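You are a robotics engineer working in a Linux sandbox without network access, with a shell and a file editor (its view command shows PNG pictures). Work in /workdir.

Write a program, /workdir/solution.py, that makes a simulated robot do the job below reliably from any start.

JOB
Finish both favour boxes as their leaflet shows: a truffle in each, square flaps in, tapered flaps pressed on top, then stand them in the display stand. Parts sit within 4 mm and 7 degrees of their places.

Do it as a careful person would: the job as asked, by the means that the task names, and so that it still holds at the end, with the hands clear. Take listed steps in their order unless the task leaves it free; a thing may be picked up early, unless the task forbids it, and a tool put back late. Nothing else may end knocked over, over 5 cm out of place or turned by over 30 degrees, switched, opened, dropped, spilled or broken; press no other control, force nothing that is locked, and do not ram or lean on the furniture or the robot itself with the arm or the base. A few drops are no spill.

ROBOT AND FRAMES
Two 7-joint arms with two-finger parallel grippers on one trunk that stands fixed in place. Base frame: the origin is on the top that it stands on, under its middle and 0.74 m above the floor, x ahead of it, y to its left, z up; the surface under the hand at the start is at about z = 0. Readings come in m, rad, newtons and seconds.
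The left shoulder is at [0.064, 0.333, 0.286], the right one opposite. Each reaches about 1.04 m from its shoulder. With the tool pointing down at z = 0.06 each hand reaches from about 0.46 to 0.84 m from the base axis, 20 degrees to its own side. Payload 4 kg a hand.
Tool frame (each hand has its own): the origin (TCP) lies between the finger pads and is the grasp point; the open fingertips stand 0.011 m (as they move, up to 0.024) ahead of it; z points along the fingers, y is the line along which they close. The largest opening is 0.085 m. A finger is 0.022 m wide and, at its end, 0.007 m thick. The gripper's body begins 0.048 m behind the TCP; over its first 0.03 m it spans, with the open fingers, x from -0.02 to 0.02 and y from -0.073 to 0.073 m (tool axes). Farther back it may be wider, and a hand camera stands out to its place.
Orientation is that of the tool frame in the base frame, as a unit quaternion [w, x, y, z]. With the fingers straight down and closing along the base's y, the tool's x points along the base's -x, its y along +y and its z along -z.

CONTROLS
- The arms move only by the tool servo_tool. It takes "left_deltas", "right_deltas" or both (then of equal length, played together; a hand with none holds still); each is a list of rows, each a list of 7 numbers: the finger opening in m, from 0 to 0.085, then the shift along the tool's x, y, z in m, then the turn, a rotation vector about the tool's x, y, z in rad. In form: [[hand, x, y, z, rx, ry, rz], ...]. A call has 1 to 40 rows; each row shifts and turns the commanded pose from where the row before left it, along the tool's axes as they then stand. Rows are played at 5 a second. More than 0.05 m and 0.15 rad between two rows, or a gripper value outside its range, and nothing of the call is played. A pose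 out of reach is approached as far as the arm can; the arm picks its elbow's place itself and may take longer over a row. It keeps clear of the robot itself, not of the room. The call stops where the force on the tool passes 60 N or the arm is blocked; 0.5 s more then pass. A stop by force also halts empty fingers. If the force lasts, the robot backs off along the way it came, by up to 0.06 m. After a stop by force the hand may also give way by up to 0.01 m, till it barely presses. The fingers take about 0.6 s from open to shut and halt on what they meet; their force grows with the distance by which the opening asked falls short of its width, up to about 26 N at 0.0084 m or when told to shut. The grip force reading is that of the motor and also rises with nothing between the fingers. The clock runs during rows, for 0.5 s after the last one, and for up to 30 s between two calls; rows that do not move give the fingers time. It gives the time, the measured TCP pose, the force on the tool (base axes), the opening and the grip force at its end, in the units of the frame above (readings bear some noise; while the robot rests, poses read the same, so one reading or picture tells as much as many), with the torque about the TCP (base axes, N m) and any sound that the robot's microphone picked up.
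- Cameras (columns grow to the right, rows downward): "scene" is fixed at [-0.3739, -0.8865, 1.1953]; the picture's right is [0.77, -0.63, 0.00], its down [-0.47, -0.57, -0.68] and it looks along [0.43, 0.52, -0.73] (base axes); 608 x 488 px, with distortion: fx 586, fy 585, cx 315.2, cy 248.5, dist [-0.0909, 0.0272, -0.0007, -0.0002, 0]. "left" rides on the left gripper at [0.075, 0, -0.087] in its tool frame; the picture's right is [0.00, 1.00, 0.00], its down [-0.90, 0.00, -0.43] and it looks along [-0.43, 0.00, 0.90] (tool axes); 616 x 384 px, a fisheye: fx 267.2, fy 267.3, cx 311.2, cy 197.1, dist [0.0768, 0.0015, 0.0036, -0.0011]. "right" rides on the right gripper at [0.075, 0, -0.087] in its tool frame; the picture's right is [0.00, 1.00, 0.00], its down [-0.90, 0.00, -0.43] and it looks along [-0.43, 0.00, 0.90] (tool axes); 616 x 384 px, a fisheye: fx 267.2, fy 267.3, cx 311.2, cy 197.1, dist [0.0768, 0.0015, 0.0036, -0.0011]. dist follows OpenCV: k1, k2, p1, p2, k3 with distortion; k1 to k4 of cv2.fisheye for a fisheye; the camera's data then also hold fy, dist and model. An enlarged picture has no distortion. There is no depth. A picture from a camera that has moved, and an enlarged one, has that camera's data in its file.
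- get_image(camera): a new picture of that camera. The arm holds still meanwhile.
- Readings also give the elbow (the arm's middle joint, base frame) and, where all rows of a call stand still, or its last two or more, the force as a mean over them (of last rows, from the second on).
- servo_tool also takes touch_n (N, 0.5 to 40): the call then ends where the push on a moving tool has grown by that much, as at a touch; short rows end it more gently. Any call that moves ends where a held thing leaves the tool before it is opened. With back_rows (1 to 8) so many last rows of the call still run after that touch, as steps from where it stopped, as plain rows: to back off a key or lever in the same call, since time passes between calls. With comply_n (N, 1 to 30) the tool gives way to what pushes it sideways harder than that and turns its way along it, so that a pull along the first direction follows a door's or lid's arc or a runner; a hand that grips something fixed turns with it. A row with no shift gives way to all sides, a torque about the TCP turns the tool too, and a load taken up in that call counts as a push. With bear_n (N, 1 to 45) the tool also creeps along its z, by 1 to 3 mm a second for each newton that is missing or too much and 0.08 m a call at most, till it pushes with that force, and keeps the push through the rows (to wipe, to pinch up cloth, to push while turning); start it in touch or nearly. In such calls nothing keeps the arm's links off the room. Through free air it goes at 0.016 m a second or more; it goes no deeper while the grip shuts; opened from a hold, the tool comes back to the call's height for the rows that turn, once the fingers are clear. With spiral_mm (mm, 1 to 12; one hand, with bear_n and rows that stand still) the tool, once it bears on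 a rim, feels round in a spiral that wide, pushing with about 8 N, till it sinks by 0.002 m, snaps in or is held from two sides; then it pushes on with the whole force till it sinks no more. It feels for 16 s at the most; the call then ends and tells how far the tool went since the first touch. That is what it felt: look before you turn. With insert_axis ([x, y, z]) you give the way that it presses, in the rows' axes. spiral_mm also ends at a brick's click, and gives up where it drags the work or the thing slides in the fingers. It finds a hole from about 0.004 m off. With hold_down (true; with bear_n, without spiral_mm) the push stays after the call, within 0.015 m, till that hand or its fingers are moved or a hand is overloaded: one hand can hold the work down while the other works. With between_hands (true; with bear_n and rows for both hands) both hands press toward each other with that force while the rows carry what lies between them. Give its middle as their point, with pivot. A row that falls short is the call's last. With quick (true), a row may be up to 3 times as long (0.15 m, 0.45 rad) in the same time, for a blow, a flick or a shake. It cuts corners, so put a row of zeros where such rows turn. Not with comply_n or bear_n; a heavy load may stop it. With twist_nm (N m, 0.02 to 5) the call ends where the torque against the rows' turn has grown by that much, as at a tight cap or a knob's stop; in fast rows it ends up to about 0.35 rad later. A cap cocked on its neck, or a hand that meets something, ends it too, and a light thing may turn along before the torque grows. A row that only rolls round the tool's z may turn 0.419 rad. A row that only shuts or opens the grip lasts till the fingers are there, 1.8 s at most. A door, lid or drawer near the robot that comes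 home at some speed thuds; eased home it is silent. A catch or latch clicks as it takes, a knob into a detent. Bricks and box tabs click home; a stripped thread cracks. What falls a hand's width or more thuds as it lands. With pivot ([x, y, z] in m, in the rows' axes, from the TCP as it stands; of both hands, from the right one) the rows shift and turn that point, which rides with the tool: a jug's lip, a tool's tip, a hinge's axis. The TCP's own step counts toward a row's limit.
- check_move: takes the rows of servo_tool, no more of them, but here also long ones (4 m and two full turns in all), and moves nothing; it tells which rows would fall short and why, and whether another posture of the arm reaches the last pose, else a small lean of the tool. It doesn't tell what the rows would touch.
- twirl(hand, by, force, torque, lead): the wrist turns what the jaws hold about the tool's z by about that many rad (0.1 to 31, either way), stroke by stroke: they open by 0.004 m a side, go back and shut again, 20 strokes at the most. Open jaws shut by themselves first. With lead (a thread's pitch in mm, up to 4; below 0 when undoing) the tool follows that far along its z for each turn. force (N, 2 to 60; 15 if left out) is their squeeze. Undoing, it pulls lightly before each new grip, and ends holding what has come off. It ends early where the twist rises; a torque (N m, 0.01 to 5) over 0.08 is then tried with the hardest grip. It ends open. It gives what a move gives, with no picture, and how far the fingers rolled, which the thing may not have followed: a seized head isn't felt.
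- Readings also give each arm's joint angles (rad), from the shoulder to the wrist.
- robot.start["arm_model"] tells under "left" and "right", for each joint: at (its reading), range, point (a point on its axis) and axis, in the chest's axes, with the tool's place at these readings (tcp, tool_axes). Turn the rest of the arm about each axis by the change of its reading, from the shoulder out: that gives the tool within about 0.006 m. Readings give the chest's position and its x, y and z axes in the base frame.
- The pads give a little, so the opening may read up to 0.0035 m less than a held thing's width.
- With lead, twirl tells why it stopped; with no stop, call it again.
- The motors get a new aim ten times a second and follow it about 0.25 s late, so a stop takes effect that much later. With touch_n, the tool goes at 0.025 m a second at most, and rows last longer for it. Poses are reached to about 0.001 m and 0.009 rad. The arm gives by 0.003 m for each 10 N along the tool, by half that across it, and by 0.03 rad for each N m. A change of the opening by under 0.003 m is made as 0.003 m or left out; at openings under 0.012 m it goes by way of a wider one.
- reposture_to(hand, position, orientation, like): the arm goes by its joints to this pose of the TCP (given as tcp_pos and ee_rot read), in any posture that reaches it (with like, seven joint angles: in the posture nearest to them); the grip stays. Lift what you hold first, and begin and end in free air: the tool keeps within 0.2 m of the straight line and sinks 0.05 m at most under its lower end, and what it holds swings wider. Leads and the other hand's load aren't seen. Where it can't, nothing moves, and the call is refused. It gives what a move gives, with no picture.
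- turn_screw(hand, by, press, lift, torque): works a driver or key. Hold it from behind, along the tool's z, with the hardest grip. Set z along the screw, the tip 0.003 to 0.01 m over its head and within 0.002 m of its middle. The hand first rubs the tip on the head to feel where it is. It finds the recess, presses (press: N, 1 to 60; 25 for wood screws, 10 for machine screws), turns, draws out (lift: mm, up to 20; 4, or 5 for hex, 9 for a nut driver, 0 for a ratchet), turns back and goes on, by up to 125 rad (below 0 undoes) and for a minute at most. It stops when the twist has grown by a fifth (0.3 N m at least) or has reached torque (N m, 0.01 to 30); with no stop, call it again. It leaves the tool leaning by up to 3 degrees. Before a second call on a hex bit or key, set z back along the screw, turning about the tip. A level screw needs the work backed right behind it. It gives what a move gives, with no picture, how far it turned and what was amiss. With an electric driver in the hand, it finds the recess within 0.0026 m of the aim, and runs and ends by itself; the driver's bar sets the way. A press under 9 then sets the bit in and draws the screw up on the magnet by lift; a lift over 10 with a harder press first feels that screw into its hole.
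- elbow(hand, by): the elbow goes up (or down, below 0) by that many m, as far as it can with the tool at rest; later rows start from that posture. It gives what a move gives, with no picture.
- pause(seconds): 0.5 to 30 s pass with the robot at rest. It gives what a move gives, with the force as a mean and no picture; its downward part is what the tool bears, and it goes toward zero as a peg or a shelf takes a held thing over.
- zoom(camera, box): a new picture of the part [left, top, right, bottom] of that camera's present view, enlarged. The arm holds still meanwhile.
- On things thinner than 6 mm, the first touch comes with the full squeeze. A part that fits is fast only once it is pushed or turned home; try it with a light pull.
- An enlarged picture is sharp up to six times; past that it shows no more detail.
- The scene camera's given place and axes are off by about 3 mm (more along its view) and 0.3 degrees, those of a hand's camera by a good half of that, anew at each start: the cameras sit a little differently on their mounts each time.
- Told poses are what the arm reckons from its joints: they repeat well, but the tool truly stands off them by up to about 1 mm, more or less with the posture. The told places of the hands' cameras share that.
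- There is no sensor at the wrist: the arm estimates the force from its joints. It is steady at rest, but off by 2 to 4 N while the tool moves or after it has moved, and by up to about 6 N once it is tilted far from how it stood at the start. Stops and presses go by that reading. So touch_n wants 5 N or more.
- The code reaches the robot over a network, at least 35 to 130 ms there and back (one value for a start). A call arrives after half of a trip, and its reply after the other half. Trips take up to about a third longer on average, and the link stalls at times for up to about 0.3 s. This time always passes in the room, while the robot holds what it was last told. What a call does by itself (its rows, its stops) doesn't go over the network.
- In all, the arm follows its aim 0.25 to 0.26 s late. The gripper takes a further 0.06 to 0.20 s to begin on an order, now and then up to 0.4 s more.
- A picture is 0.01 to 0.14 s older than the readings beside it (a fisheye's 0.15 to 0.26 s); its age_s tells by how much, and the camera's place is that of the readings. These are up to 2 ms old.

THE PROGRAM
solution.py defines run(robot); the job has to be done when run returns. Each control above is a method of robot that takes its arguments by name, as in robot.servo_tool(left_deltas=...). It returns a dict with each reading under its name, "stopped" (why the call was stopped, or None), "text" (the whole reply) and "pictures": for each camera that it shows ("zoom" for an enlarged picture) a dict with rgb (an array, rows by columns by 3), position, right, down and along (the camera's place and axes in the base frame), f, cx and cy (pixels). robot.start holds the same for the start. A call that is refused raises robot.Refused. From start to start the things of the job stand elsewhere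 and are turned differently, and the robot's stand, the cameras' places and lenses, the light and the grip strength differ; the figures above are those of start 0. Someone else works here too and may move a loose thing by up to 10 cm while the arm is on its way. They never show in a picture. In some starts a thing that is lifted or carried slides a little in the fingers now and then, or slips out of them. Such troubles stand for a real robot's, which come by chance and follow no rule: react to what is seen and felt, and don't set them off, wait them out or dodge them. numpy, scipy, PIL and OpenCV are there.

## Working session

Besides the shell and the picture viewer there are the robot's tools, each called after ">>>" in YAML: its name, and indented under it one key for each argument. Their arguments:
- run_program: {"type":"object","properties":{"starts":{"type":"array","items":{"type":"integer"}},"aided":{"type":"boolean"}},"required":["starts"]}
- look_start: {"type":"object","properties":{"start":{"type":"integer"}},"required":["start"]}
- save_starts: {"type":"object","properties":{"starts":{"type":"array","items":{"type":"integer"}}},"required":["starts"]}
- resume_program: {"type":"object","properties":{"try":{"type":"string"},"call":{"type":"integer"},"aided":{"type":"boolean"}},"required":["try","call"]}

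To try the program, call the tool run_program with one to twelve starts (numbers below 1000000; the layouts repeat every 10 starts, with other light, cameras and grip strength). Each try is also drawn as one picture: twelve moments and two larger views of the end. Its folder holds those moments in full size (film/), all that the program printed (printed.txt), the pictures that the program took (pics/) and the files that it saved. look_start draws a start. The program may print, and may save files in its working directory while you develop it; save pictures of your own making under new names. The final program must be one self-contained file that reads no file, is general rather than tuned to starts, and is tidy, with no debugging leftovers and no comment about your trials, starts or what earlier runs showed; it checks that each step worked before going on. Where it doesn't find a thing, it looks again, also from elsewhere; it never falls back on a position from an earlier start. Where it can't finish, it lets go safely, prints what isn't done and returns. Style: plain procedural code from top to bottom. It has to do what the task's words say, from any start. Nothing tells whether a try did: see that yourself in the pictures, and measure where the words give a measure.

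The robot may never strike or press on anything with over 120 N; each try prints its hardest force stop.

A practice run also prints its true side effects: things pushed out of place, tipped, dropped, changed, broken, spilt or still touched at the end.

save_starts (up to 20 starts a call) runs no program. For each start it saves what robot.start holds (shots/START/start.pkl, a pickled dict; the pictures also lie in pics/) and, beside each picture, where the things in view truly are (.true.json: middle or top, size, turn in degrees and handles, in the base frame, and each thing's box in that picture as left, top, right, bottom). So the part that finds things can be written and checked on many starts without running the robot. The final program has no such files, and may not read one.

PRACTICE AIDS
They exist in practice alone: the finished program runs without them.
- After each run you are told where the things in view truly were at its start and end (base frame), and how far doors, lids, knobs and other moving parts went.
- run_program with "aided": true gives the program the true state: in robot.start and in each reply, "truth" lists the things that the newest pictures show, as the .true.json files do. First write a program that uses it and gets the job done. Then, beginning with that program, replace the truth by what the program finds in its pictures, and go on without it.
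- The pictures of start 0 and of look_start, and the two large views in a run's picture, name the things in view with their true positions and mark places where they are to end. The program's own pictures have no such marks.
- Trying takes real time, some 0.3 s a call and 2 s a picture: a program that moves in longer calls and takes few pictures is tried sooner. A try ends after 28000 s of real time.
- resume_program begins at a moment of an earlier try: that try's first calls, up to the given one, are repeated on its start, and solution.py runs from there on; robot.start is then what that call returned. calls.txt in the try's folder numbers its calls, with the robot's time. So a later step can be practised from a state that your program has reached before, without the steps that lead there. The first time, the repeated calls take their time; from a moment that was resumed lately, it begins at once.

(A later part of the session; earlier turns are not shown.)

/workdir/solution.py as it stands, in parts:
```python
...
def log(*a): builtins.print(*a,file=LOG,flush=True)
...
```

>>> run_program:
  starts: [72,73,75,77]
  aided: true

```text
start 72: the program ran to its end; ended at 487 s after 260 calls; force stops 0; side effects: none; picture: runs/029_start72/film.png
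truly, at the start (base frame, m): display stand middle [0.249, -0.17, 0.011], turned -91.0 degrees; favour box middle [0.122, 0.191, 0.07], turned -94.0 degrees; wrapped truffle middle [0.117, -0.179, 0.015], turned -80.0 degrees; favour box middle [0.113, 0.061, 0.07], turned -94.0 degrees; wrapped truffle middle [0.118, -0.231, 0.015], turned -156.0 degrees; favour box leaflet middle [0.44, -0.027, 0.133], turned -89.0 degrees; second favour box back square flap middle [0.13, 0.044, 0.143], turned to 6.0 degrees (shut 90.0, open 6.0); second favour box back tapered flap middle [0.136, 0.079, 0.143], turned to -15.0 degrees (shut 90.0, open -15.0); second favour box front tapered flap middle [0.093, 0.042, 0.144], turned to -16.0 degrees (shut 90.0, open -16.0); second favour box front square flap middle [0.099, 0.079, 0.144], turned to 5.0 degrees (shut 90.0, open 5.0); first favour box back square flap middle [0.139, 0.173, 0.143], turned to 6.0 degrees (shut 90.0, open 6.0); first favour box back tapered flap middle [0.145, 0.209, 0.143], turned to -15.0 degrees (shut 90.0, open -15.0); first favour box front tapered flap middle [0.102, 0.172, 0.144], turned to -16.0 degrees (shut 90.0, open -16.0); first favour box front square flap middle [0.108, 0.208, 0.144], turned to 5.0 degrees (shut 90.0, open 5.0); folded cream t-shirt middle [0.312, -0.655, 0.031], turned -89.0 degrees; folded cream t-shirt middle [0.315, -0.651, 0.01], turned -91.0 degrees
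truly, at the end (base frame, m): display stand middle [0.249, -0.171, 0.011], turned -91.0 degrees; favour box middle [0.119, 0.19, 0.07], turned -94.0 degrees; favour box middle [0.251, -0.104, 0.081], turned 87.0 degrees; wrapped truffle middle [0.251, -0.104, 0.03], turned -89.0 degrees; folded cream t-shirt middle [0.312, -0.655, 0.031], turned -89.0 degrees; folded cream t-shirt middle [0.315, -0.651, 0.01], turned -91.0 degrees; first favour box back tapered flap middle [0.126, 0.199, 0.132], turned to 89.6 degrees (shut 90.0, open -15.0); first favour box front square flap middle [0.109, 0.199, 0.13], turned to 90.7 degrees (shut 90.0, open 5.0); first favour box back square flap middle [0.125, 0.182, 0.131], turned to 89.6 degrees (shut 90.0, open 6.0); first favour box front tapered flap middle [0.108, 0.182, 0.131], turned to 89.6 degrees (shut 90.0, open -16.0)
truly, parts that move: second favour box back square flap turns from 90 (shut) to 6 (open) degrees: 6 at the start, 6 to 90.1 on the way, 89.6 at the end; second favour box back tapered flap turns from 90 (shut) to -15 (open) degrees: -15 at the start, -15.8 to 89.9 on the way, 89.6 at the end; second favour box front tapered flap turns from 90 (shut) to -16 (open) degrees: -16 at the start, -16 to 90.4 on the way, 89.6 at the end; second favour box front square flap turns from 90 (shut) to 5 (open) degrees: 5 at the start, 5 to 91 on the way, 90.7 at the end; first favour box back square flap turns from 90 (shut) to 6 (open) degrees: 6 at the start, 6 to 90.1 on the way, 89.6 at the end; first favour box back tapered flap turns from 90 (shut) to -15 (open) degrees: -15 at the start, -15.8 to 90.3 on the way, 89.6 at the end; first favour box front tapered flap turns from 90 (shut) to -16 (open) degrees: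 -16 at the start, -16.9 to 90.3 on the way, 89.6 at the end; first favour box front square flap turns from 90 (shut) to 5 (open) degrees: 5 at the start, 5 to 91 on the way, 90.7 at the end

start 73: the program ran to its end; ended at 747 s after 394 calls; force stops 0; side effects: fav box1 is still touched; picture: runs/029_start73/film.png
truly, at the start (base frame, m): display stand middle [0.219, -0.187, 0.011], turned -99.0 degrees; favour box middle [0.111, 0.175, 0.07], turned -90.0 degrees; wrapped truffle middle [0.069, -0.168, 0.015], turned -47.0 degrees; favour box middle [0.111, 0.045, 0.07], turned -90.0 degrees; wrapped truffle middle [0.078, -0.251, 0.015], turned 5.0 degrees; favour box leaflet middle [0.422, 0.009, 0.133], turned -91.0 degrees; second favour box back square flap middle [0.129, 0.029, 0.143], turned to 6.0 degrees (shut 90.0, open 6.0); second favour box back tapered flap middle [0.133, 0.065, 0.143], turned to -15.0 degrees (shut 90.0, open -15.0); second favour box front tapered flap middle [0.093, 0.025, 0.144], turned to -16.0 degrees (shut 90.0, open -16.0); second favour box front square flap middle [0.096, 0.062, 0.144], turned to 5.0 degrees (shut 90.0, open 5.0); first favour box back square flap middle [0.129, 0.159, 0.143], turned to 6.0 degrees (shut 90.0, open 6.0); folded cream t-shirt middle [0.312, -0.655, 0.031], turned -89.0 degrees; first favour box back tapered flap middle [0.133, 0.195, 0.143], turned to -15.0 degrees (shut 90.0, open -15.0); first favour box front tapered flap middle [0.093, 0.155, 0.144], turned to -16.0 degrees (shut 90.0, open -16.0); folded cream t-shirt middle [0.315, -0.651, 0.01], turned -91.0 degrees; box cradle middle [0.11, 0.11, 0.029], turned -90.0 degrees
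truly, at the end (base frame, m): display stand middle [0.219, -0.187, 0.011], turned -99.0 degrees; favour box middle [0.242, 0.551, 0.309], turned 120.0 degrees; favour box middle [0.208, -0.253, 0.073], turned -99.0 degrees; wrapped truffle middle [0.221, -0.258, 0.024], turned 157.0 degrees; folded cream t-shirt middle [0.312, -0.655, 0.031], turned -89.0 degrees; folded cream t-shirt middle [0.315, -0.651, 0.01], turned -91.0 degrees
truly, parts that move: second favour box back square flap turns from 90 (shut) to 6 (open) degrees: 6 at the start, 6 to 90.2 on the way, 89.6 at the end; second favour box back tapered flap turns from 90 (shut) to -15 (open) degrees: -15 at the start, -15 to 90 on the way, 89.7 at the end; second favour box front tapered flap turns from 90 (shut) to -16 (open) degrees: -16 at the start, -16 to 90.4 on the way, 89.7 at the end; second favour box front square flap turns from 90 (shut) to 5 (open) degrees: 5 at the start, 5 to 91 on the way, 90.6 at the end; first favour box back square flap turns from 90 (shut) to 6 (open) degrees: 6 at the start, 6 to 90.2 on the way, 89.6 at the end; first favour box back tapered flap turns from 90 (shut) to -15 (open) degrees: -15 at the start, -15.5 to 90.2 on the way, 89.6 at the end; first favour box front tapered flap turns from 90 (shut) to -16 (open) degrees: -16 at the start, -16 to 90.4 on the way, 89.6 at the end; first favour box front square flap turns from 90 (shut) to 5 (open) degrees: 5 at the start, 5 to 91 on the way, 90.7 at the end

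start 75: the program ran to its end; ended at 545 s after 278 calls; force stops 0; side effects: none; picture: runs/029_start75/film.png
truly, at the start (base frame, m): display stand middle [0.226, -0.173, 0.011], turned -92.0 degrees; favour box middle [0.111, 0.175, 0.07], turned -90.0 degrees; wrapped truffle middle [0.104, -0.164, 0.015], turned -60.0 degrees; favour box middle [0.111, 0.045, 0.07], turned -90.0 degrees; wrapped truffle middle [0.094, -0.222, 0.015], turned -20.0 degrees; folded cream t-shirt middle [0.312, -0.655, 0.031], turned -89.0 degrees; folded cream t-shirt middle [0.315, -0.651, 0.01], turned -91.0 degrees; favour box leaflet middle [0.442, 0.015, 0.133], turned -95.0 degrees; second favour box back square flap middle [0.129, 0.029, 0.143], turned to 6.0 degrees (shut 90.0, open 6.0); second favour box back tapered flap middle [0.133, 0.065, 0.143], turned to -15.0 degrees (shut 90.0, open -15.0); second favour box front tapered flap middle [0.093, 0.025, 0.144], turned to -16.0 degrees (shut 90.0, open -16.0); second favour box front square flap middle [0.096, 0.062, 0.144], turned to 5.0 degrees (shut 90.0, open 5.0); first favour box back square flap middle [0.129, 0.159, 0.143], turned to 6.0 degrees (shut 90.0, open 6.0)
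truly, at the end (base frame, m): display stand middle [0.226, -0.173, 0.011], turned -92.0 degrees; favour box middle [0.179, 0.023, 0.048], turned -90.0 degrees; favour box middle [0.224, -0.239, 0.073], turned 88.0 degrees; wrapped truffle middle [0.224, -0.223, 0.023], turned 78.0 degrees; folded cream t-shirt middle [0.312, -0.655, 0.031], turned -89.0 degrees; folded cream t-shirt middle [0.315, -0.651, 0.01], turned -91.0 degrees
truly, parts that move: second favour box back square flap turns from 90 (shut) to 6 (open) degrees: 6 at the start, 6 to 90.1 on the way, 89.6 at the end; second favour box back tapered flap turns from 90 (shut) to -15 (open) degrees: -15 at the start, -15.3 to 90 on the way, 89.7 at the end; second favour box front tapered flap turns from 90 (shut) to -16 (open) degrees: -16 at the start, -16.9 to 90.3 on the way, 89.7 at the end; second favour box front square flap turns from 90 (shut) to 5 (open) degrees: 5 at the start, 5 to 91 on the way, 90.7 at the end; first favour box back square flap turns from 90 (shut) to 6 (open) degrees: 6 at the start, 6 to 91 on the way, 90.8 at the end; first favour box back tapered flap turns from 90 (shut) to -15 (open) degrees: -15 at the start, -15.2 to 90.4 on the way, 89.6 at the end; first favour box front square flap turns from 90 (shut) to 5 (open) degrees: 5 at the start, 5 to 90.1 on the way, 89.6 at the end; first favour box front tapered flap turns from 90 (shut) to -16 (open) degrees: -16 at the start, -16.2 to 89.7 on the way, 89.6 at the end

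start 77: the program ran to its end; ended at 333 s after 178 calls; force stops 0; side effects: none; picture: runs/029_start77/film.png
truly, at the start (base frame, m): display stand middle [0.206, -0.187, 0.011], turned -90.0 degrees; favour box middle [0.107, 0.173, 0.07], turned -87.0 degrees; wrapped truffle middle [0.094, -0.166, 0.015], turned -50.0 degrees; favour box middle [0.114, 0.043, 0.07], turned -87.0 degrees; wrapped truffle middle [0.094, -0.225, 0.015], turned -10.0 degrees; favour box leaflet middle [0.426, 0.004, 0.133], turned -84.0 degrees; folded cream t-shirt middle [0.312, -0.655, 0.031], turned -89.0 degrees; folded cream t-shirt middle [0.315, -0.651, 0.01], turned -91.0 degrees; second favour box back square flap middle [0.133, 0.028, 0.143], turned to 6.0 degrees (shut 90.0, open 6.0); second favour box back tapered flap middle [0.135, 0.064, 0.143], turned to -15.0 degrees (shut 90.0, open -15.0); second favour box front tapered flap middle [0.097, 0.022, 0.144], turned to -16.0 degrees (shut 90.0, open -16.0); second favour box front square flap middle [0.098, 0.058, 0.144], turned to 5.0 degrees (shut 90.0, open 5.0); first favour box back square flap middle [0.126, 0.157, 0.143], turned to 6.0 degrees (shut 90.0, open 6.0); first favour box back tapered flap middle [0.127, 0.194, 0.143], turned to -15.0 degrees (shut 90.0, open -15.0); first favour box front square flap middle [0.091, 0.188, 0.144], turned to 5.0 degrees (shut 90.0, open 5.0); box cradle middle [0.109, 0.108, 0.029], turned -87.0 degrees
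truly, at the end (base frame, m): display stand middle [0.206, -0.187, 0.011], turned -90.0 degrees; favour box middle [0.104, 0.171, 0.07], turned -87.0 degrees; favour box middle [0.287, -0.017, 0.017], turned -144.0 degrees; wrapped truffle middle [0.272, -0.027, 0.017], turned -131.0 degrees; folded cream t-shirt middle [0.312, -0.655, 0.031], turned -89.0 degrees; folded cream t-shirt middle [0.315, -0.651, 0.01], turned -91.0 degrees; first favour box back tapered flap middle [0.109, 0.18, 0.132], turned to 89.6 degrees (shut 90.0, open -15.0)
truly, parts that move: second favour box back square flap turns from 90 (shut) to 6 (open) degrees: 6 at the start, 6 to 90.2 on the way, 89.6 at the end; second favour box back tapered flap turns from 90 (shut) to -15 (open) degrees: -15 at the start, -16.6 to 89.6 on the way, 89.6 at the end; second favour box front tapered flap turns from 90 (shut) to -16 (open) degrees: -16 at the start, -16 to 90.4 on the way, 89.6 at the end; second favour box front square flap turns from 90 (shut) to 5 (open) degrees: 5 at the start, 5 to 91 on the way, 90.7 at the end; first favour box back square flap turns from 90 (shut) to 6 (open) degrees: 6 at the start, 6 to 91 on the way, 89.7 at the end; first favour box back tapered flap turns from 90 (shut) to -15 (open) degrees: -15 at the start, -17.2 to 90.4 on the way, 89.6 at the end; first favour box front square flap turns from 90 (shut) to 5 (open) degrees: 5 at the start, 5 to 90.9 on the way, 89.7 at the end; first favour box front tapered flap turns from 90 (shut) to -16 (open) degrees: -16 at the start, -16 to 89.6 on the way, 89.6 at the end
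```

```bash
cd /workdir && cp final_v1.py solution.py && cat > bd.sh <<'P'
#!/bin/bash
for d in runs/$1_*; do echo "== $d $(grep -E '^[0-9]+ t[0-9]+' $d/log.txt | tail -1 | cut -d' ' -f1-2)"; grep -E "PRINT|STOP|REFUSED|Error|MOVED.*(stand|cradle|tray|leaflet)|SLID|loose|pick_up" $d/log.txt | grep -v "as much as was asked\|held thing slipped out" | sed 's/  */ /g; s/head pan, tilt: \[[^]]*\]//; s/\[89.*//; s/\[90\..*//' | cut -c1-${2:-170}; done
P
chmod +x bd.sh; ./bd.sh 029
```

```text
== runs/029_start72 260 t487
PRINT DROP left 3 of 8 [ 250.1 -195.4 199. ]
 loose 33 [ 56. 266. 30.] 0.35 -224 [-15. 221.3 16. ] tilt 98 h 42 err base [-132. 30.8 -115. ] mouth [-44.7 111.6 -9.3] roll 40.7 [9 [([0.119, 0.19, 0.07], 178), ([0.283
 loose 34 [340. -82. 30.] 0.79 562 [ 234.3 -120. 26.5] tilt 73 h 35 err base [-3.7 -2.2 -7.7] mouth [ 0.6 -2.7 -16.8] roll 0.9 
 fit 35 pick_up_box 0.83 [ 239.1 -118.3 36. ] -73.8 err base [ 1.1 -0.5 1.8] mouth [-0.3 1.1 2.1] roll -2.4 
PRINT Trying again: the right hand stopped short (out of reach).
PRINT Trying again: the box is not in the left hand as it should be.
PRINT DROP left 0 of 8 [236.9 -77.7 285.9]
 loose 41 [ 60. 266. 30.] 0.35 -232 [-12.2 216.1 19.8] tilt 98 h 42 err base [-129.2 25.6 -111.2] mouth [-42.1 106.6 -5.8] roll 40.9 [9 [([0.119, 0.19, 0.07], 178), ([0.2
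 loose 42 [ 248. -106. 30.] 0.35 -266 [ 250.6 -120.5 -7.7] tilt 3 h 117 err base [ 0.1 4.7 -31. ] mouth [ -3.6 -32.8 -23.6] roll 16.2 
 loose 44 [ 56. 338. 30.] 0.33 -455 [101.4 230.4 19.5] tilt 86 h 109 err base [ -15.6 39.9 -111.5] mouth [-58.5 155.7 20.4] roll 41.4 [9 [([0.119, 0.19, 0.07], 178), ([0.
 loose 45 [ 248. -126. 30.] 0.41 -169 [241.4 -93. 18.1] tilt 3 h 16 err base [-9.1 32.2 -5.1] mouth [-4.6 -8.5 2.3] roll -4.1 
 loose 47 [ 64. 202. 30.] 0.18 -459 [ 75.3 192.3 -4.2] tilt 1 h 103 err base [ -41.7 1.8 -135.2] mouth [-45.8 4.8 109.8] roll -39.5 [ [([0.119, 0.19, 0.07], 178), ([0.251
 loose 48 [ 248. -138. 30.] 0.23 -360 [ 220.4 -144.3 20.6] tilt 4 h -145 err base [-30.1 -19.1 -2.6] mouth [-38.3 -66.1 4.6] roll 38.5 
PRINT Trying again: the boxes are not to be seen in their cradle.
 loose 56 [ 60. 266. 30.] 0.28 -425 [ 19. 237.2 13.7] tilt 82 h 62 err base [ -98. 46.7 -117.3] mouth [-45.3 154.3 22.7] roll 37.4 [9 [([0.119, 0.19, 0.07], 178), ([0.251
 loose 57 [ 248. -106. 30.] 0.35 -260 [ 250.8 -119.6 -4.3] tilt 2 h 117 err base [ 0.3 5.7 -27.6] mouth [ -3.1 -32.5 -20.1] roll -16.1 
 loose 59 [ 56. 334. 30.] 0.33 -454 [101.5 230.7 18. ] tilt 85 h 109 err base [ -15.5 40.2 -113. ] mouth [-58.4 155.9 20. ] roll 41.6 [9 [([0.119, 0.19, 0.07], 178), ([0.
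 loose 60 [ 248. -126. 30.] 0.41 -167 [232.8 -47.9 30.2] tilt 82 h -78 err base [-17.7 77.4 7. ] mouth [ 6.6 -83.6 -91.6] roll -36.0 
 loose 62 [ 64. 202. 30.] 0.19 -431 [ 75.7 191.9 -3.8] tilt 2 h 98 err base [ -41.3 1.4 -134.8] mouth [-45.3 4.8 110.1] roll 39.4 [9 [([0.119, 0.19, 0.07], 178), ([0.251,
 loose 63 [ 248. -138. 30.] 0.22 -366 [ 220.7 -143.6 19.4] tilt 5 h -137 err base [-29.8 -18.4 -3.8] mouth [-38.2 -67.3 3.3] roll -38.4 
PRINT Stopping: the boxes are not to be seen in their cradle. Not done: standing the boxes.
== runs/029_start73 394 t747
PRINT DROP right 2 of 23 [270.4 -49.6 380.1]
 loose 30 [ 56. 246. 30.] 0.55 19 [-23.7 178.1 15.2] tilt 76 h 57 err base [-137.2 4.1 -115.8] mouth [-68.8 103.5 36.6] roll 26.5 [9 [([0.112, 0.174, 0.07], 178), ([0.238
 fit 31 pick_up_box 0.11 [-23.9 177.3 14.7] -47.1 err base [-137.4 3.3 -116.3] mouth [-69.6 103. 36.6] roll 26.5 
PRINT Trying again: the fallen box is not where it was seen.
 loose 33 [ 56. 246. 30.] 0.54 14 [-23.6 177.8 14.9] tilt 76 h 58 err base [-137.1 3.8 -116.1] mouth [-69.9 104.2 35.7] roll 27.0 [9 [([0.112, 0.174, 0.07], 178), ([0.238
 fit 34 pick_up_box 0.12 [-23.4 177.6 14.7] -46.2 err base [-136.9 3.6 -116.3] mouth [-70. 104.1 35.8] roll 26.9 
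PRINT Trying again: the fallen box is not where it was seen.
 loose 36 [ 56. 246. 30.] 0.40 -106 [ -7.6 192.7 26.5] tilt 100 h 46 err base [-121.1 18.7 -104.5] mouth [-33.5 104.9 -4. ] roll 40.3 [9 [([0.112, 0.174, 0.07], 178), ([0
 loose 37 [212. 26. 30.] 0.63 218 [296.4 75.9 30.6] tilt 105 h -162 err base [ 1.4 0.9 -3.2] mouth [ 1.2 -0.2 -1. ] roll 1.7 
 fit 38 pick_up_box 0.58 [296.4 75.3 32.4] 107.1 err base [ 1.4 0.3 -1.4] mouth [ 1.4 -0.5 -0.3] roll 1.6 
 held SLID 39 right [ 3.3 -0.7 -6. ] [-2.5 1.1 -1.1] match 0.57 err base [-0.4 -0.2 4.6] mouth [ 0.4 0.9 -2.6] roll 2.5 
 held SLID 40 right [ 1.7 -0.9 -5.4] [-4.3 1.9 -1.6] match 0.61 err base [-0.5 -1.4 3.2] mouth [ 1.1 -0. -6.6] roll 1.0 
PRINT DROP left 0 of 19 [298.3 67.5 448. ]
 loose 43 [ 56. 246. 30.] 0.38 -104 [ 81.3 125.4 34.2] tilt 104 h 109 err base [-32.2 -48.6 -96.8] mouth [-68.3 63.6 -3.7] roll 53.7 
 loose 44 [296. -58. 30.] 0.77 427 [284. 42.9 26.9] tilt 72 h -85 err base [ 2.5 -0.6 3.9] mouth [ 1.5 -1.5 1.8] roll -1.2 
 fit 45 pick_up_box 0.57 [283.5 43. 26.3] -157.2 err base [ 2. -0.5 3.3] mouth [ 1.6 -1.4 1. ] roll -0.9 
PRINT Trying again: the right hand stopped short (out of reach).
 held SLID 49 left [-11.7 0.5 -2.7] [0.1 5.4 0.4] match 0.96 err base [ 1.1 3.2 -3.1] mouth [ 0.8 2.1 -3.2] roll 0.5 
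 held SLID 51 left [-12. 0.5 -2.8] [0.2 5.5 0.5] match 0.97 err base [ 1.1 3. -3.6] mouth [ 1. 1.5 -3.6] roll -0.3 
PRINT DROP right 3 of 5 [115.2 173. 279.8]
 loose 56 [ 56. 254. 30.] 0.50 -5 [ 78.2 268.1 36.1] tilt 110 h -149 err base [-35.3 87.6 -94.9] mouth [-128.5 27.5 -13.7] roll -30.6 [ [([0.111, 0.18, 0.07], 178), ([0.2
 loose 57 [ 208. -246. 30.] 0.60 165 [ 208.9 -252.9 12.8] tilt 1 h -99 err base [ 0.6 -0.1 1. ] mouth [-0.5 -1.7 1. ] roll 0.3 
 loose 59 [ 56. 314. 30.] 0.28 -351 [ 71.8 269.2 35. ] tilt 108 h 110 err base [-41.7 88.7 -96. ] mouth [-76.5 198.3 -10.8] roll 54.1 
 loose 60 [ 188. -286. 30.] 0.46 -78 [ 227.8 -234.9 37.9] tilt 80 h -136 err base [19.5 17.8 26.1] mouth [-67.5 -65.3 -74.3] roll 25.2 
 loose 61 [ 196. -234. 30.] 0.44 -125 [ 206.3 -255.2 27.1] tilt 0 h 38 err base [-1.9 -2.4 15.4] mouth [-2.2 -1.1 15.4] roll 0.4 
 loose 63 [ 60. 190. 30.] 0.14 -440 [ 58.7 198.9 -3.5] tilt 3 h 101 err base [ -54.8 18.4 -134.5] mouth [-50.6 23.7 110.3] roll -54.6 [ [([0.111, 0.18, 0.07], 178), ([0.2
 loose 64 [ 208. -250. 30.] 0.68 196 [ 208.3 -257.2 8.2] tilt 2 h -95 err base [ 0. -4.4 -3.6] mouth [-1. -6.9 -3.6] roll -0.0 
PRINT DROP left 0 of 4 [ 231.2 -119.1 157.5]
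 loose 76 [ 208. -246. 30.] 0.60 161 [ 208.9 -252.6 13.1] tilt 1 h -98 err base [0.6 0.1 1.4] mouth [-0.5 -1.6 1.4] roll 0.4 
 loose 78 [ 188. -286. 30.] 0.48 -47 [ 227.8 -235.1 37.8] tilt 80 h -136 err base [19.5 17.7 26. ] mouth [-67.5 -65.4 -74.2] roll 25.2 
 loose 79 [ 196. -234. 30.] 0.44 -124 [ 206.5 -255. 28.7] tilt 1 h 52 err base [-1.8 -2.3 16.9] mouth [-1.5 -0.1 16.9] roll -0.3 
 loose 81 [ 208. -250. 30.] 0.68 209 [ 208.3 -257.1 7.4] tilt 2 h -99 err base [ 0.1 -4.4 -4.3] mouth [-1.3 -7.2 -4.4] roll -0.1 
PRINT Trying again: the boxes are not to be seen in their cradle.
 loose 87 [ 208. -246. 30.] 0.60 167 [ 209. -252.6 13.4] tilt 1 h -98 err base [0.8 0.1 1.6] mouth [-0.3 -1.5 1.6] roll 0.4 
 loose 89 [ 188. -286. 30.] 0.46 -85 [ 227.8 -234.8 38. ] tilt 80 h -136 err base [19.6 17.9 26.2] mouth [-67.2 -65.4 -74.2] roll 25.2 
 loose 90 [ 196. -234. 30.] 0.43 -149 [ 206.5 -255. 27.2] tilt 0 h -3 err base [-1.8 -2.2 15.5] mouth [-2.3 -1.2 15.5] roll -0.4 
 loose 92 [ 208. -250. 30.] 0.69 223 [ 208.3 -257.5 7.3] tilt 2 h -99 err base [ 0. -4.7 -4.5] mouth [-1.3 -7.7 -4.5] roll -0.2 
PRINT Trying again: the boxes are not to be seen in their cradle.
 loose 98 [ 208. -246. 30.] 0.40 -171 [ 210.3 -249.3 18.3] tilt 2 h -147 err base [2. 3.5 6.5] mouth [-3.2 1.6 6.4] roll -0.9 
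 loose 100 [ 188. -286. 30.] 0.45 -97 [ 228.1 -234.7 38.4] tilt 80 h -136 err base [19.9 18. 26.7] mouth [-67.2 -65.1 -73.8] roll 25.1 
 loose 101 [ 196. -234. 30.] 0.44 -120 [ 206.6 -255.2 29.3] tilt 1 h 51 err base [-1.7 -2.5 17.5] mouth [-1.1 0.1 17.5] roll -0.2 
 loose 103 [ 208. -250. 30.] 0.69 217 [ 208.5 -257.6 7.4] tilt 2 h -99 err base [ 0.2 -4.9 -4.4] mouth [-1.1 -7.7 -4.4] roll -0.1 
PRINT Trying again: the boxes are not to be seen in their cradle.
 loose 109 [ 208. -246. 30.] 0.61 177 [ 209. -252.5 13.2] tilt 1 h -99 err base [0.7 0.2 1.4] mouth [-0.4 -1.4 1.4] roll -0.3 
 loose 111 [ 188. -286. 30.] 0.45 -95 [ 228.1 -234.9 37.4] tilt 80 h -136 err base [19.8 17.8 25.7] mouth [-67.1 -65.3 -74.5] roll 25.2 
 loose 112 [ 196. -234. 30.] 0.44 -139 [ 206.7 -255.1 27. ] tilt 0 h 31 err base [-1.5 -2.4 15.3] mouth [-1.9 -1.2 15.3] roll -0.4 
 loose 114 [ 208. -250. 30.] 0.70 222 [ 208.2 -257.6 7.1] tilt 2 h -99 err base [-0. -4.9 -4.6] mouth [-1.4 -7.8 -4.7] roll 0.1 
PRINT Stopping: the boxes are not to be seen in their cradle. Not done: standing the boxes.
== runs/029_start75 278 t545
PRINT DROP right 4 of 25 [270.9 -49.8 379.3]
 loose 39 [120. 38. 30.] 0.23 -366 [156.3 -13.3 21.2] tilt 0 h -68 err base [ 15.8 -36.8 -74.8] mouth [-61.5 -37.5 142.5] roll 0.3 
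 loose 40 [208. 18. 30.] 0.50 2 [139.5 9.1 20.2] tilt 73 h -3 err base [ -1. -14.4 -75.8] mouth [ 38.2 -20.5 55.8] roll 14.8 
 fit 41 pick_up_box 0.31 [140.4 8.9 19.6] -113.4 err base [ -0.1 -14.6 -76.4] mouth [ 38.3 -20.4 57.5] roll 14.1 
PRINT Trying again: the fallen box is not where it was seen.
 loose 43 [120. 38. 30.] 0.29 -369 [214.9 6.6 46. ] tilt 103 h 161 err base [ 74.4 -16.9 -50. ] mouth [-115.9 21.6 16.4] roll 11.8 [8 [([0.179, 0.023, 0.048], 141), ([0.2
 loose 44 [208. 18. 30.] 0.50 0 [139.5 9. 19.8] tilt 72 h -3 err base [ -1. -14.5 -76.2] mouth [ 38.1 -20.6 55.6] roll 14.7 
 loose 45 [ 212. -270. 30.] 0.41 -214 [ 226.9 -229.9 35.8] tilt 2 h 153 err base [ 2.9 9.6 24.1] mouth [-0.6 11.4 24. ] roll 2.5 
 loose 47 [116. 58. 30.] 0.20 -475 [164.7 65.7 33.2] tilt 5 h -18 err base [ 24.2 42.2 -62.8] mouth [-42.2 38.5 154. ] roll -3.8 
 loose 48 [208. 14. 30.] 0.45 -79 [116.5 44.8 35.9] tilt 83 h -24 err base [-24. 21.3 -60.1] mouth [ 9.8 -27.6 49.2] roll -35.7 
 loose 49 [ 212. -242. 30.] 0.57 139 [ 226.9 -238.1 44.1] tilt 1 h 140 err base [ 2.9 1.4 32.3] mouth [ 1.7 2.4 32.3] roll 0.2 
 loose 51 [124. 6. 30.] 0.35 -271 [172.9 33.2 22. ] tilt 1 h 154 err base [ 32.4 9.7 -74. ] mouth [-47.2 10.7 143.3] roll -41.5 
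 loose 52 [208. 18. 30.] 0.38 -252 [195. 19.9 3.3] tilt 5 h 62 err base [ 54.5 -3.6 -92.7] mouth [-17.5 6.6 124. ] roll -27.5 
 loose 53 [ 216. -262. 30.] 0.52 31 [ 225.7 -238.6 14.1] tilt 1 h -140 err base [1.7 0.9 2.3] mouth [0.7 0.1 2.3] roll -0.2 
PRINT Trying again: the boxes are not to be seen in their cradle.
 loose 63 [120. 38. 30.] 0.30 -371 [226. 21. 37.7] tilt 80 h -180 err base [ 85.5 -2.5 -58.3] mouth [-112.7 -2.8 58. ] roll -31.7 [ [([0.179, 0.023, 0.048], 141), ([0.224
 loose 64 [208. 18. 30.] 0.50 -1 [139.6 8.9 19.4] tilt 72 h -3 err base [ -0.9 -14.6 -76.6] mouth [ 38. -20.7 55.7] roll 14.5 
 loose 65 [ 212. -270. 30.] 0.46 -77 [ 222.2 -242.1 24.5] tilt 1 h -116 err base [-1.8 -2.6 12.8] mouth [-2.8 -4.7 12.8] roll -0.3 
 loose 67 [116. 58. 30.] 0.19 -498 [163.2 68. 29.9] tilt 5 h -19 err base [ 22.7 44.5 -66.1] mouth [-43.8 40.8 150.7] roll -3.5 
 loose 68 [212. 10. 30.] 0.45 -84 [116.8 44.8 36.1] tilt 83 h -24 err base [-23.7 21.3 -59.9] mouth [ 10.1 -27.4 50.2] roll -35.4 
 loose 69 [ 212. -242. 30.] 0.57 150 [ 226.9 -237.8 43.9] tilt 1 h 139 err base [ 2.9 1.7 32.2] mouth [ 1.6 2.8 32.2] roll 0.2 
 loose 71 [124. 6. 30.] 0.38 -217 [174.2 33.8 24.6] tilt 3 h 37 err base [ 33.7 10.3 -71.4] mouth [-38.2 14.5 145.7] roll 39.6 
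 loose 72 [208. 18. 30.] 0.39 -245 [195. 19.9 4.4] tilt 5 h 62 err base [ 54.5 -3.6 -91.6] mouth [-17.6 6.7 125.1] roll -27.5 
 loose 73 [ 216. -262. 30.] 0.51 11 [ 225.5 -239.1 13.9] tilt 1 h -140 err base [1.5 0.4 2.1] mouth [ 0.6 -0.4 2.1] roll -0.2 
PRINT Trying again: the boxes are not to be seen in their cradle.
 loose 83 [120. 38. 30.] 0.29 -367 [214.5 6.5 44.4] tilt 104 h 161 err base [ 74. -17. -51.6] mouth [-116.2 21.7 14.4] roll 11.9 [8 [([0.179, 0.023, 0.048], 141), ([0.224
 loose 84 [208. 18. 30.] 0.50 5 [139.7 9.1 19.9] tilt 72 h -3 err base [ -0.8 -14.4 -76.1] mouth [ 38.2 -20.7 55.8] roll 14.6 
 fit 85 pick_up_box 0.31 [141.8 8.8 22.4] -114.2 err base [ 1.3 -14.7 -73.6] mouth [ 39.2 -20.6 61.6] roll 13.6 
PRINT Trying again: the fallen box is not where it was seen.
 loose 87 [120. 38. 30.] 0.23 -363 [156. -13.1 20.6] tilt 0 h -80 err base [ 15.5 -36.6 -75.4] mouth [-61.9 -37.3 141.9] roll -0.1 
 loose 88 [208. 18. 30.] 0.50 4 [139.7 9.1 19. ] tilt 72 h -3 err base [ -0.8 -14.4 -77. ] mouth [ 37.9 -20.4 55.8] roll 14.4 
 fit 89 pick_up_box 0.31 [140. 9.1 19.1] -113.4 err base [ -0.5 -14.4 -76.9] mouth [ 38. -20.4 56.8] roll 14.1 
PRINT Stopping: the fallen box is not where it was seen. Not done: standing the boxes.
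== runs/029_start77 178 t333
PRINT DROP right 18 of 23 [321.6 -28. 459.8]
 loose 30 [ 36. 242. 30.] 0.42 -39 [-37.5 172.2 29.4] tilt 88 h 61 err base [-138.7 1.7 -101.6] mouth [-85. 108.7 24.3] roll 37.0 [8 [([0.104, 0.171, 0.07], 178), ([0.287
 loose 31 [252. 6. 30.] 0.64 258 [321.1 -64. 33.6] tilt 105 h 126 err base [-0.6 0.3 -0.4] mouth [-1. 0.5 0.9] roll 0.6 
PRINT Trying again: the fallen box is out of reach.
 loose 33 [ 36. 242. 30.] 0.45 -23 [-38.4 171.8 29.8] tilt 89 h 62 err base [-139.6 1.3 -101.2] mouth [-87. 109. 22.3] roll 37.6 [8 [([0.104, 0.171, 0.07], 178), ([0.287,
 loose 34 [252. 6. 30.] 0.64 253 [321.1 -63.8 33.4] tilt 105 h 126 err base [-0.6 0.4 -0.6] mouth [-0.9 0.7 0.7] roll 0.6 
PRINT Trying again: the fallen box is out of reach.
 loose 36 [ 36. 242. 30.] 0.45 -20 [-38.3 171.7 29.7] tilt 89 h 62 err base [-139.5 1.2 -101.3] mouth [-86.7 108.8 22.6] roll 37.5 [8 [([0.104, 0.171, 0.07], 178), ([0.28
 loose 37 [252. 6. 30.] 0.64 259 [321.1 -63.8 33.4] tilt 105 h 126 err base [-0.6 0.4 -0.6] mouth [-0.9 0.7 0.8] roll 0.6 
PRINT Trying again: the fallen box is out of reach.
 loose 39 [ 36. 242. 30.] 0.45 -22 [-38.2 171.9 29.7] tilt 89 h 62 err base [-139.4 1.4 -101.3] mouth [-86.3 108.8 22.9] roll 37.4 [8 [([0.104, 0.171, 0.07], 178), ([0.28
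 loose 40 [252. 6. 30.] 0.64 261 [321.1 -63.8 33.4] tilt 105 h 126 err base [-0.6 0.5 -0.6] mouth [-0.9 0.7 0.8] roll 0.6 
PRINT Trying again: the fallen box is out of reach.
 loose 42 [ 36. 242. 30.] 0.49 -6 [ 55.9 268.3 31. ] tilt 101 h -132 err base [ -45.3 97.8 -100. ] mouth [-131.7 8.7 -0.7] roll -40. [([0.104, 0.171, 0.07], 178), ([0.287
 loose 43 [252. 6. 30.] 0.63 249 [321.2 -63.8 33.9] tilt 105 h 126 err base [-0.6 0.4 -0.1] mouth [-1. 0.5 1. ] roll 0.7 
PRINT Stopping: the fallen box is out of reach. Not done: standing the boxes.
```

```bash
cd /workdir && ls -la && cmp solution.py final_v1.py && wc -l p0.py p1.py p2.py final_v1.py && cat mk2.sh
```

```text
total 126780
drwxr-xr-x   6 agent agent      4096 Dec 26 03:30 .
drwxr-xr-x  22 root  root       4096 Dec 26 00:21 ..
-rw-r--r--   1 agent agent      9734 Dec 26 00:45 a1.py
-rwxr-xr-x   1 agent agent       375 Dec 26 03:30 bd.sh
-rw-r--r--   1 agent agent      1653 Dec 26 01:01 cams.pkl
-rw-r--r--   1 agent agent       907 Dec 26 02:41 chk.py
-rw-r--r--   1 agent agent      5474 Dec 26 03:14 dev.py
-rw-r--r--   1 agent agent      1362 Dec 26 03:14 dev_boxdrop.py
-rw-r--r--   1 agent agent      1209 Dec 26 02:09 dev_drop.py
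-rwxr-xr-x   1 agent agent       404 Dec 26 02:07 dr.sh
-rw-r--r--   1 agent agent       597 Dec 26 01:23 dv.py
-rw-r--r--   1 agent agent       886 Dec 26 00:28 e1.py
-rw-r--r--   1 agent agent       812 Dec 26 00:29 e2.py
-rw-r--r--   1 agent agent       690 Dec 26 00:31 e3.py
-rw-r--r--   1 agent agent       811 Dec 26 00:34 e4.py
-rw-r--r--   1 agent agent      2073 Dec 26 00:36 e5.py
-rw-r--r--   1 agent agent      1087 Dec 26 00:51 e6.py
-rw-r--r--   1 agent agent      1171 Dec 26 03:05 e7.py
-rw-r--r--   1 agent agent       535 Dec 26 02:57 e8.py
-rw-r--r--   1 agent agent     53164 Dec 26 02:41 final_v1.py
-rw-r--r--   1 agent agent 127580299 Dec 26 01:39 inside.pkl
-rwxr-xr-x   1 agent agent        96 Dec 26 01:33 lg.sh
-rw-r--r--   1 agent agent      7179 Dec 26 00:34 lib.py
-rw-r--r--   1 agent agent         0 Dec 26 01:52 log.txt
-rwxr-xr-x   1 agent agent        42 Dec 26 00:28 mk.sh
-rwxr-xr-x   1 agent agent       289 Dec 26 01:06 mk2.sh
-rw-r--r--   1 agent agent       656 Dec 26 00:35 mont.py
-rw-r--r--   1 agent agent      2904 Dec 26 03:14 p0.py
-rw-r--r--   1 agent agent      2306 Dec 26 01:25 p0_v1.py
-rw-r--r--   1 agent agent      2576 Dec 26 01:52 p0_v2.py
-rw-r--r--   1 agent agent      2584 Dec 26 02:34 p0_v3.py
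-rw-r--r--   1 agent agent     22569 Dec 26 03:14 p1.py
-rw-r--r--   1 agent agent     19069 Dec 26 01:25 p1_v1.py
-rw-r--r--   1 agent agent     21343 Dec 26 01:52 p1_v2.py
-rw-r--r--   1 agent agent     21302 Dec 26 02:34 p1_v3.py
-rw-r--r--   1 agent agent     32706 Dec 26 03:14 p2.py
-rw-r--r--   1 agent agent     23817 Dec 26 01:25 p2_v1.py
-rw-r--r--   1 agent agent     26815 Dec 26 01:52 p2_v2.py
-rw-r--r--   1 agent agent     29210 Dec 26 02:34 p2_v3.py
drwxr-xr-x   2 agent agent      4096 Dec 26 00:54 pics
-rw-r--r--   1 agent agent     58179 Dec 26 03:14 prog.py
drwxr-xr-x 106 agent agent      4096 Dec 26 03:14 runs
drwxr-xr-x  22 agent agent      4096 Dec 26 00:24 shots
-rwxr-xr-x   1 agent agent       387 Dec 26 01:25 sm.sh
-rw-r--r--   1 agent agent     53164 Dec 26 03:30 solution.py
drwxr-xr-x   3 agent agent      4096 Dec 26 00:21 start0
-rw-r--r--   1 agent agent       335 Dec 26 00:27 t1.py
-rw-r--r--   1 agent agent      1368 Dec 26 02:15 t10.py
-rw-r--r--   1 agent agent      1405 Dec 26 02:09 t11.py
-rw-r--r--   1 agent agent       983 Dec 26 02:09 t12.py
-rw-r--r--   1 agent agent       983 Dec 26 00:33 t2.py
-rw-r--r--   1 agent agent      1169 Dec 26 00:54 t3.py
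-rw-r--r--   1 agent agent       959 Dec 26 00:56 t4.py
-rw-r--r--   1 agent agent       746 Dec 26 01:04 t5.py
-rw-r--r--   1 agent agent      4268 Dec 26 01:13 t6.py
-rw-r--r--   1 agent agent       569 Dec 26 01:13 t7.py
-rw-r--r--   1 agent agent      1858 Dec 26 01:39 t8.py
-rw-r--r--   1 agent agent      1225 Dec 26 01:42 t9.py
-rw-r--r--   1 agent agent   1646547 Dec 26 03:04 v.png
-rw-r--r--   1 agent agent      2365 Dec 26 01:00 vt.py
    39 p0.py
   476 p1.py
   680 p2.py
  1100 final_v1.py
  2295 total
#!/bin/bash
# ./mk2.sh dev -> with logging hooks ; ./mk2.sh -> final
python3 - "$1" <<'P'
import sys
a=open('p1.py').read(); s=a+open('p0.py').read()+open('p2.py').read()
open('prog.py','w').write(s)
open('solution.py','w').write(s+(open('dev.py').read() if sys.argv[1]=='dev' else ''))
P
```

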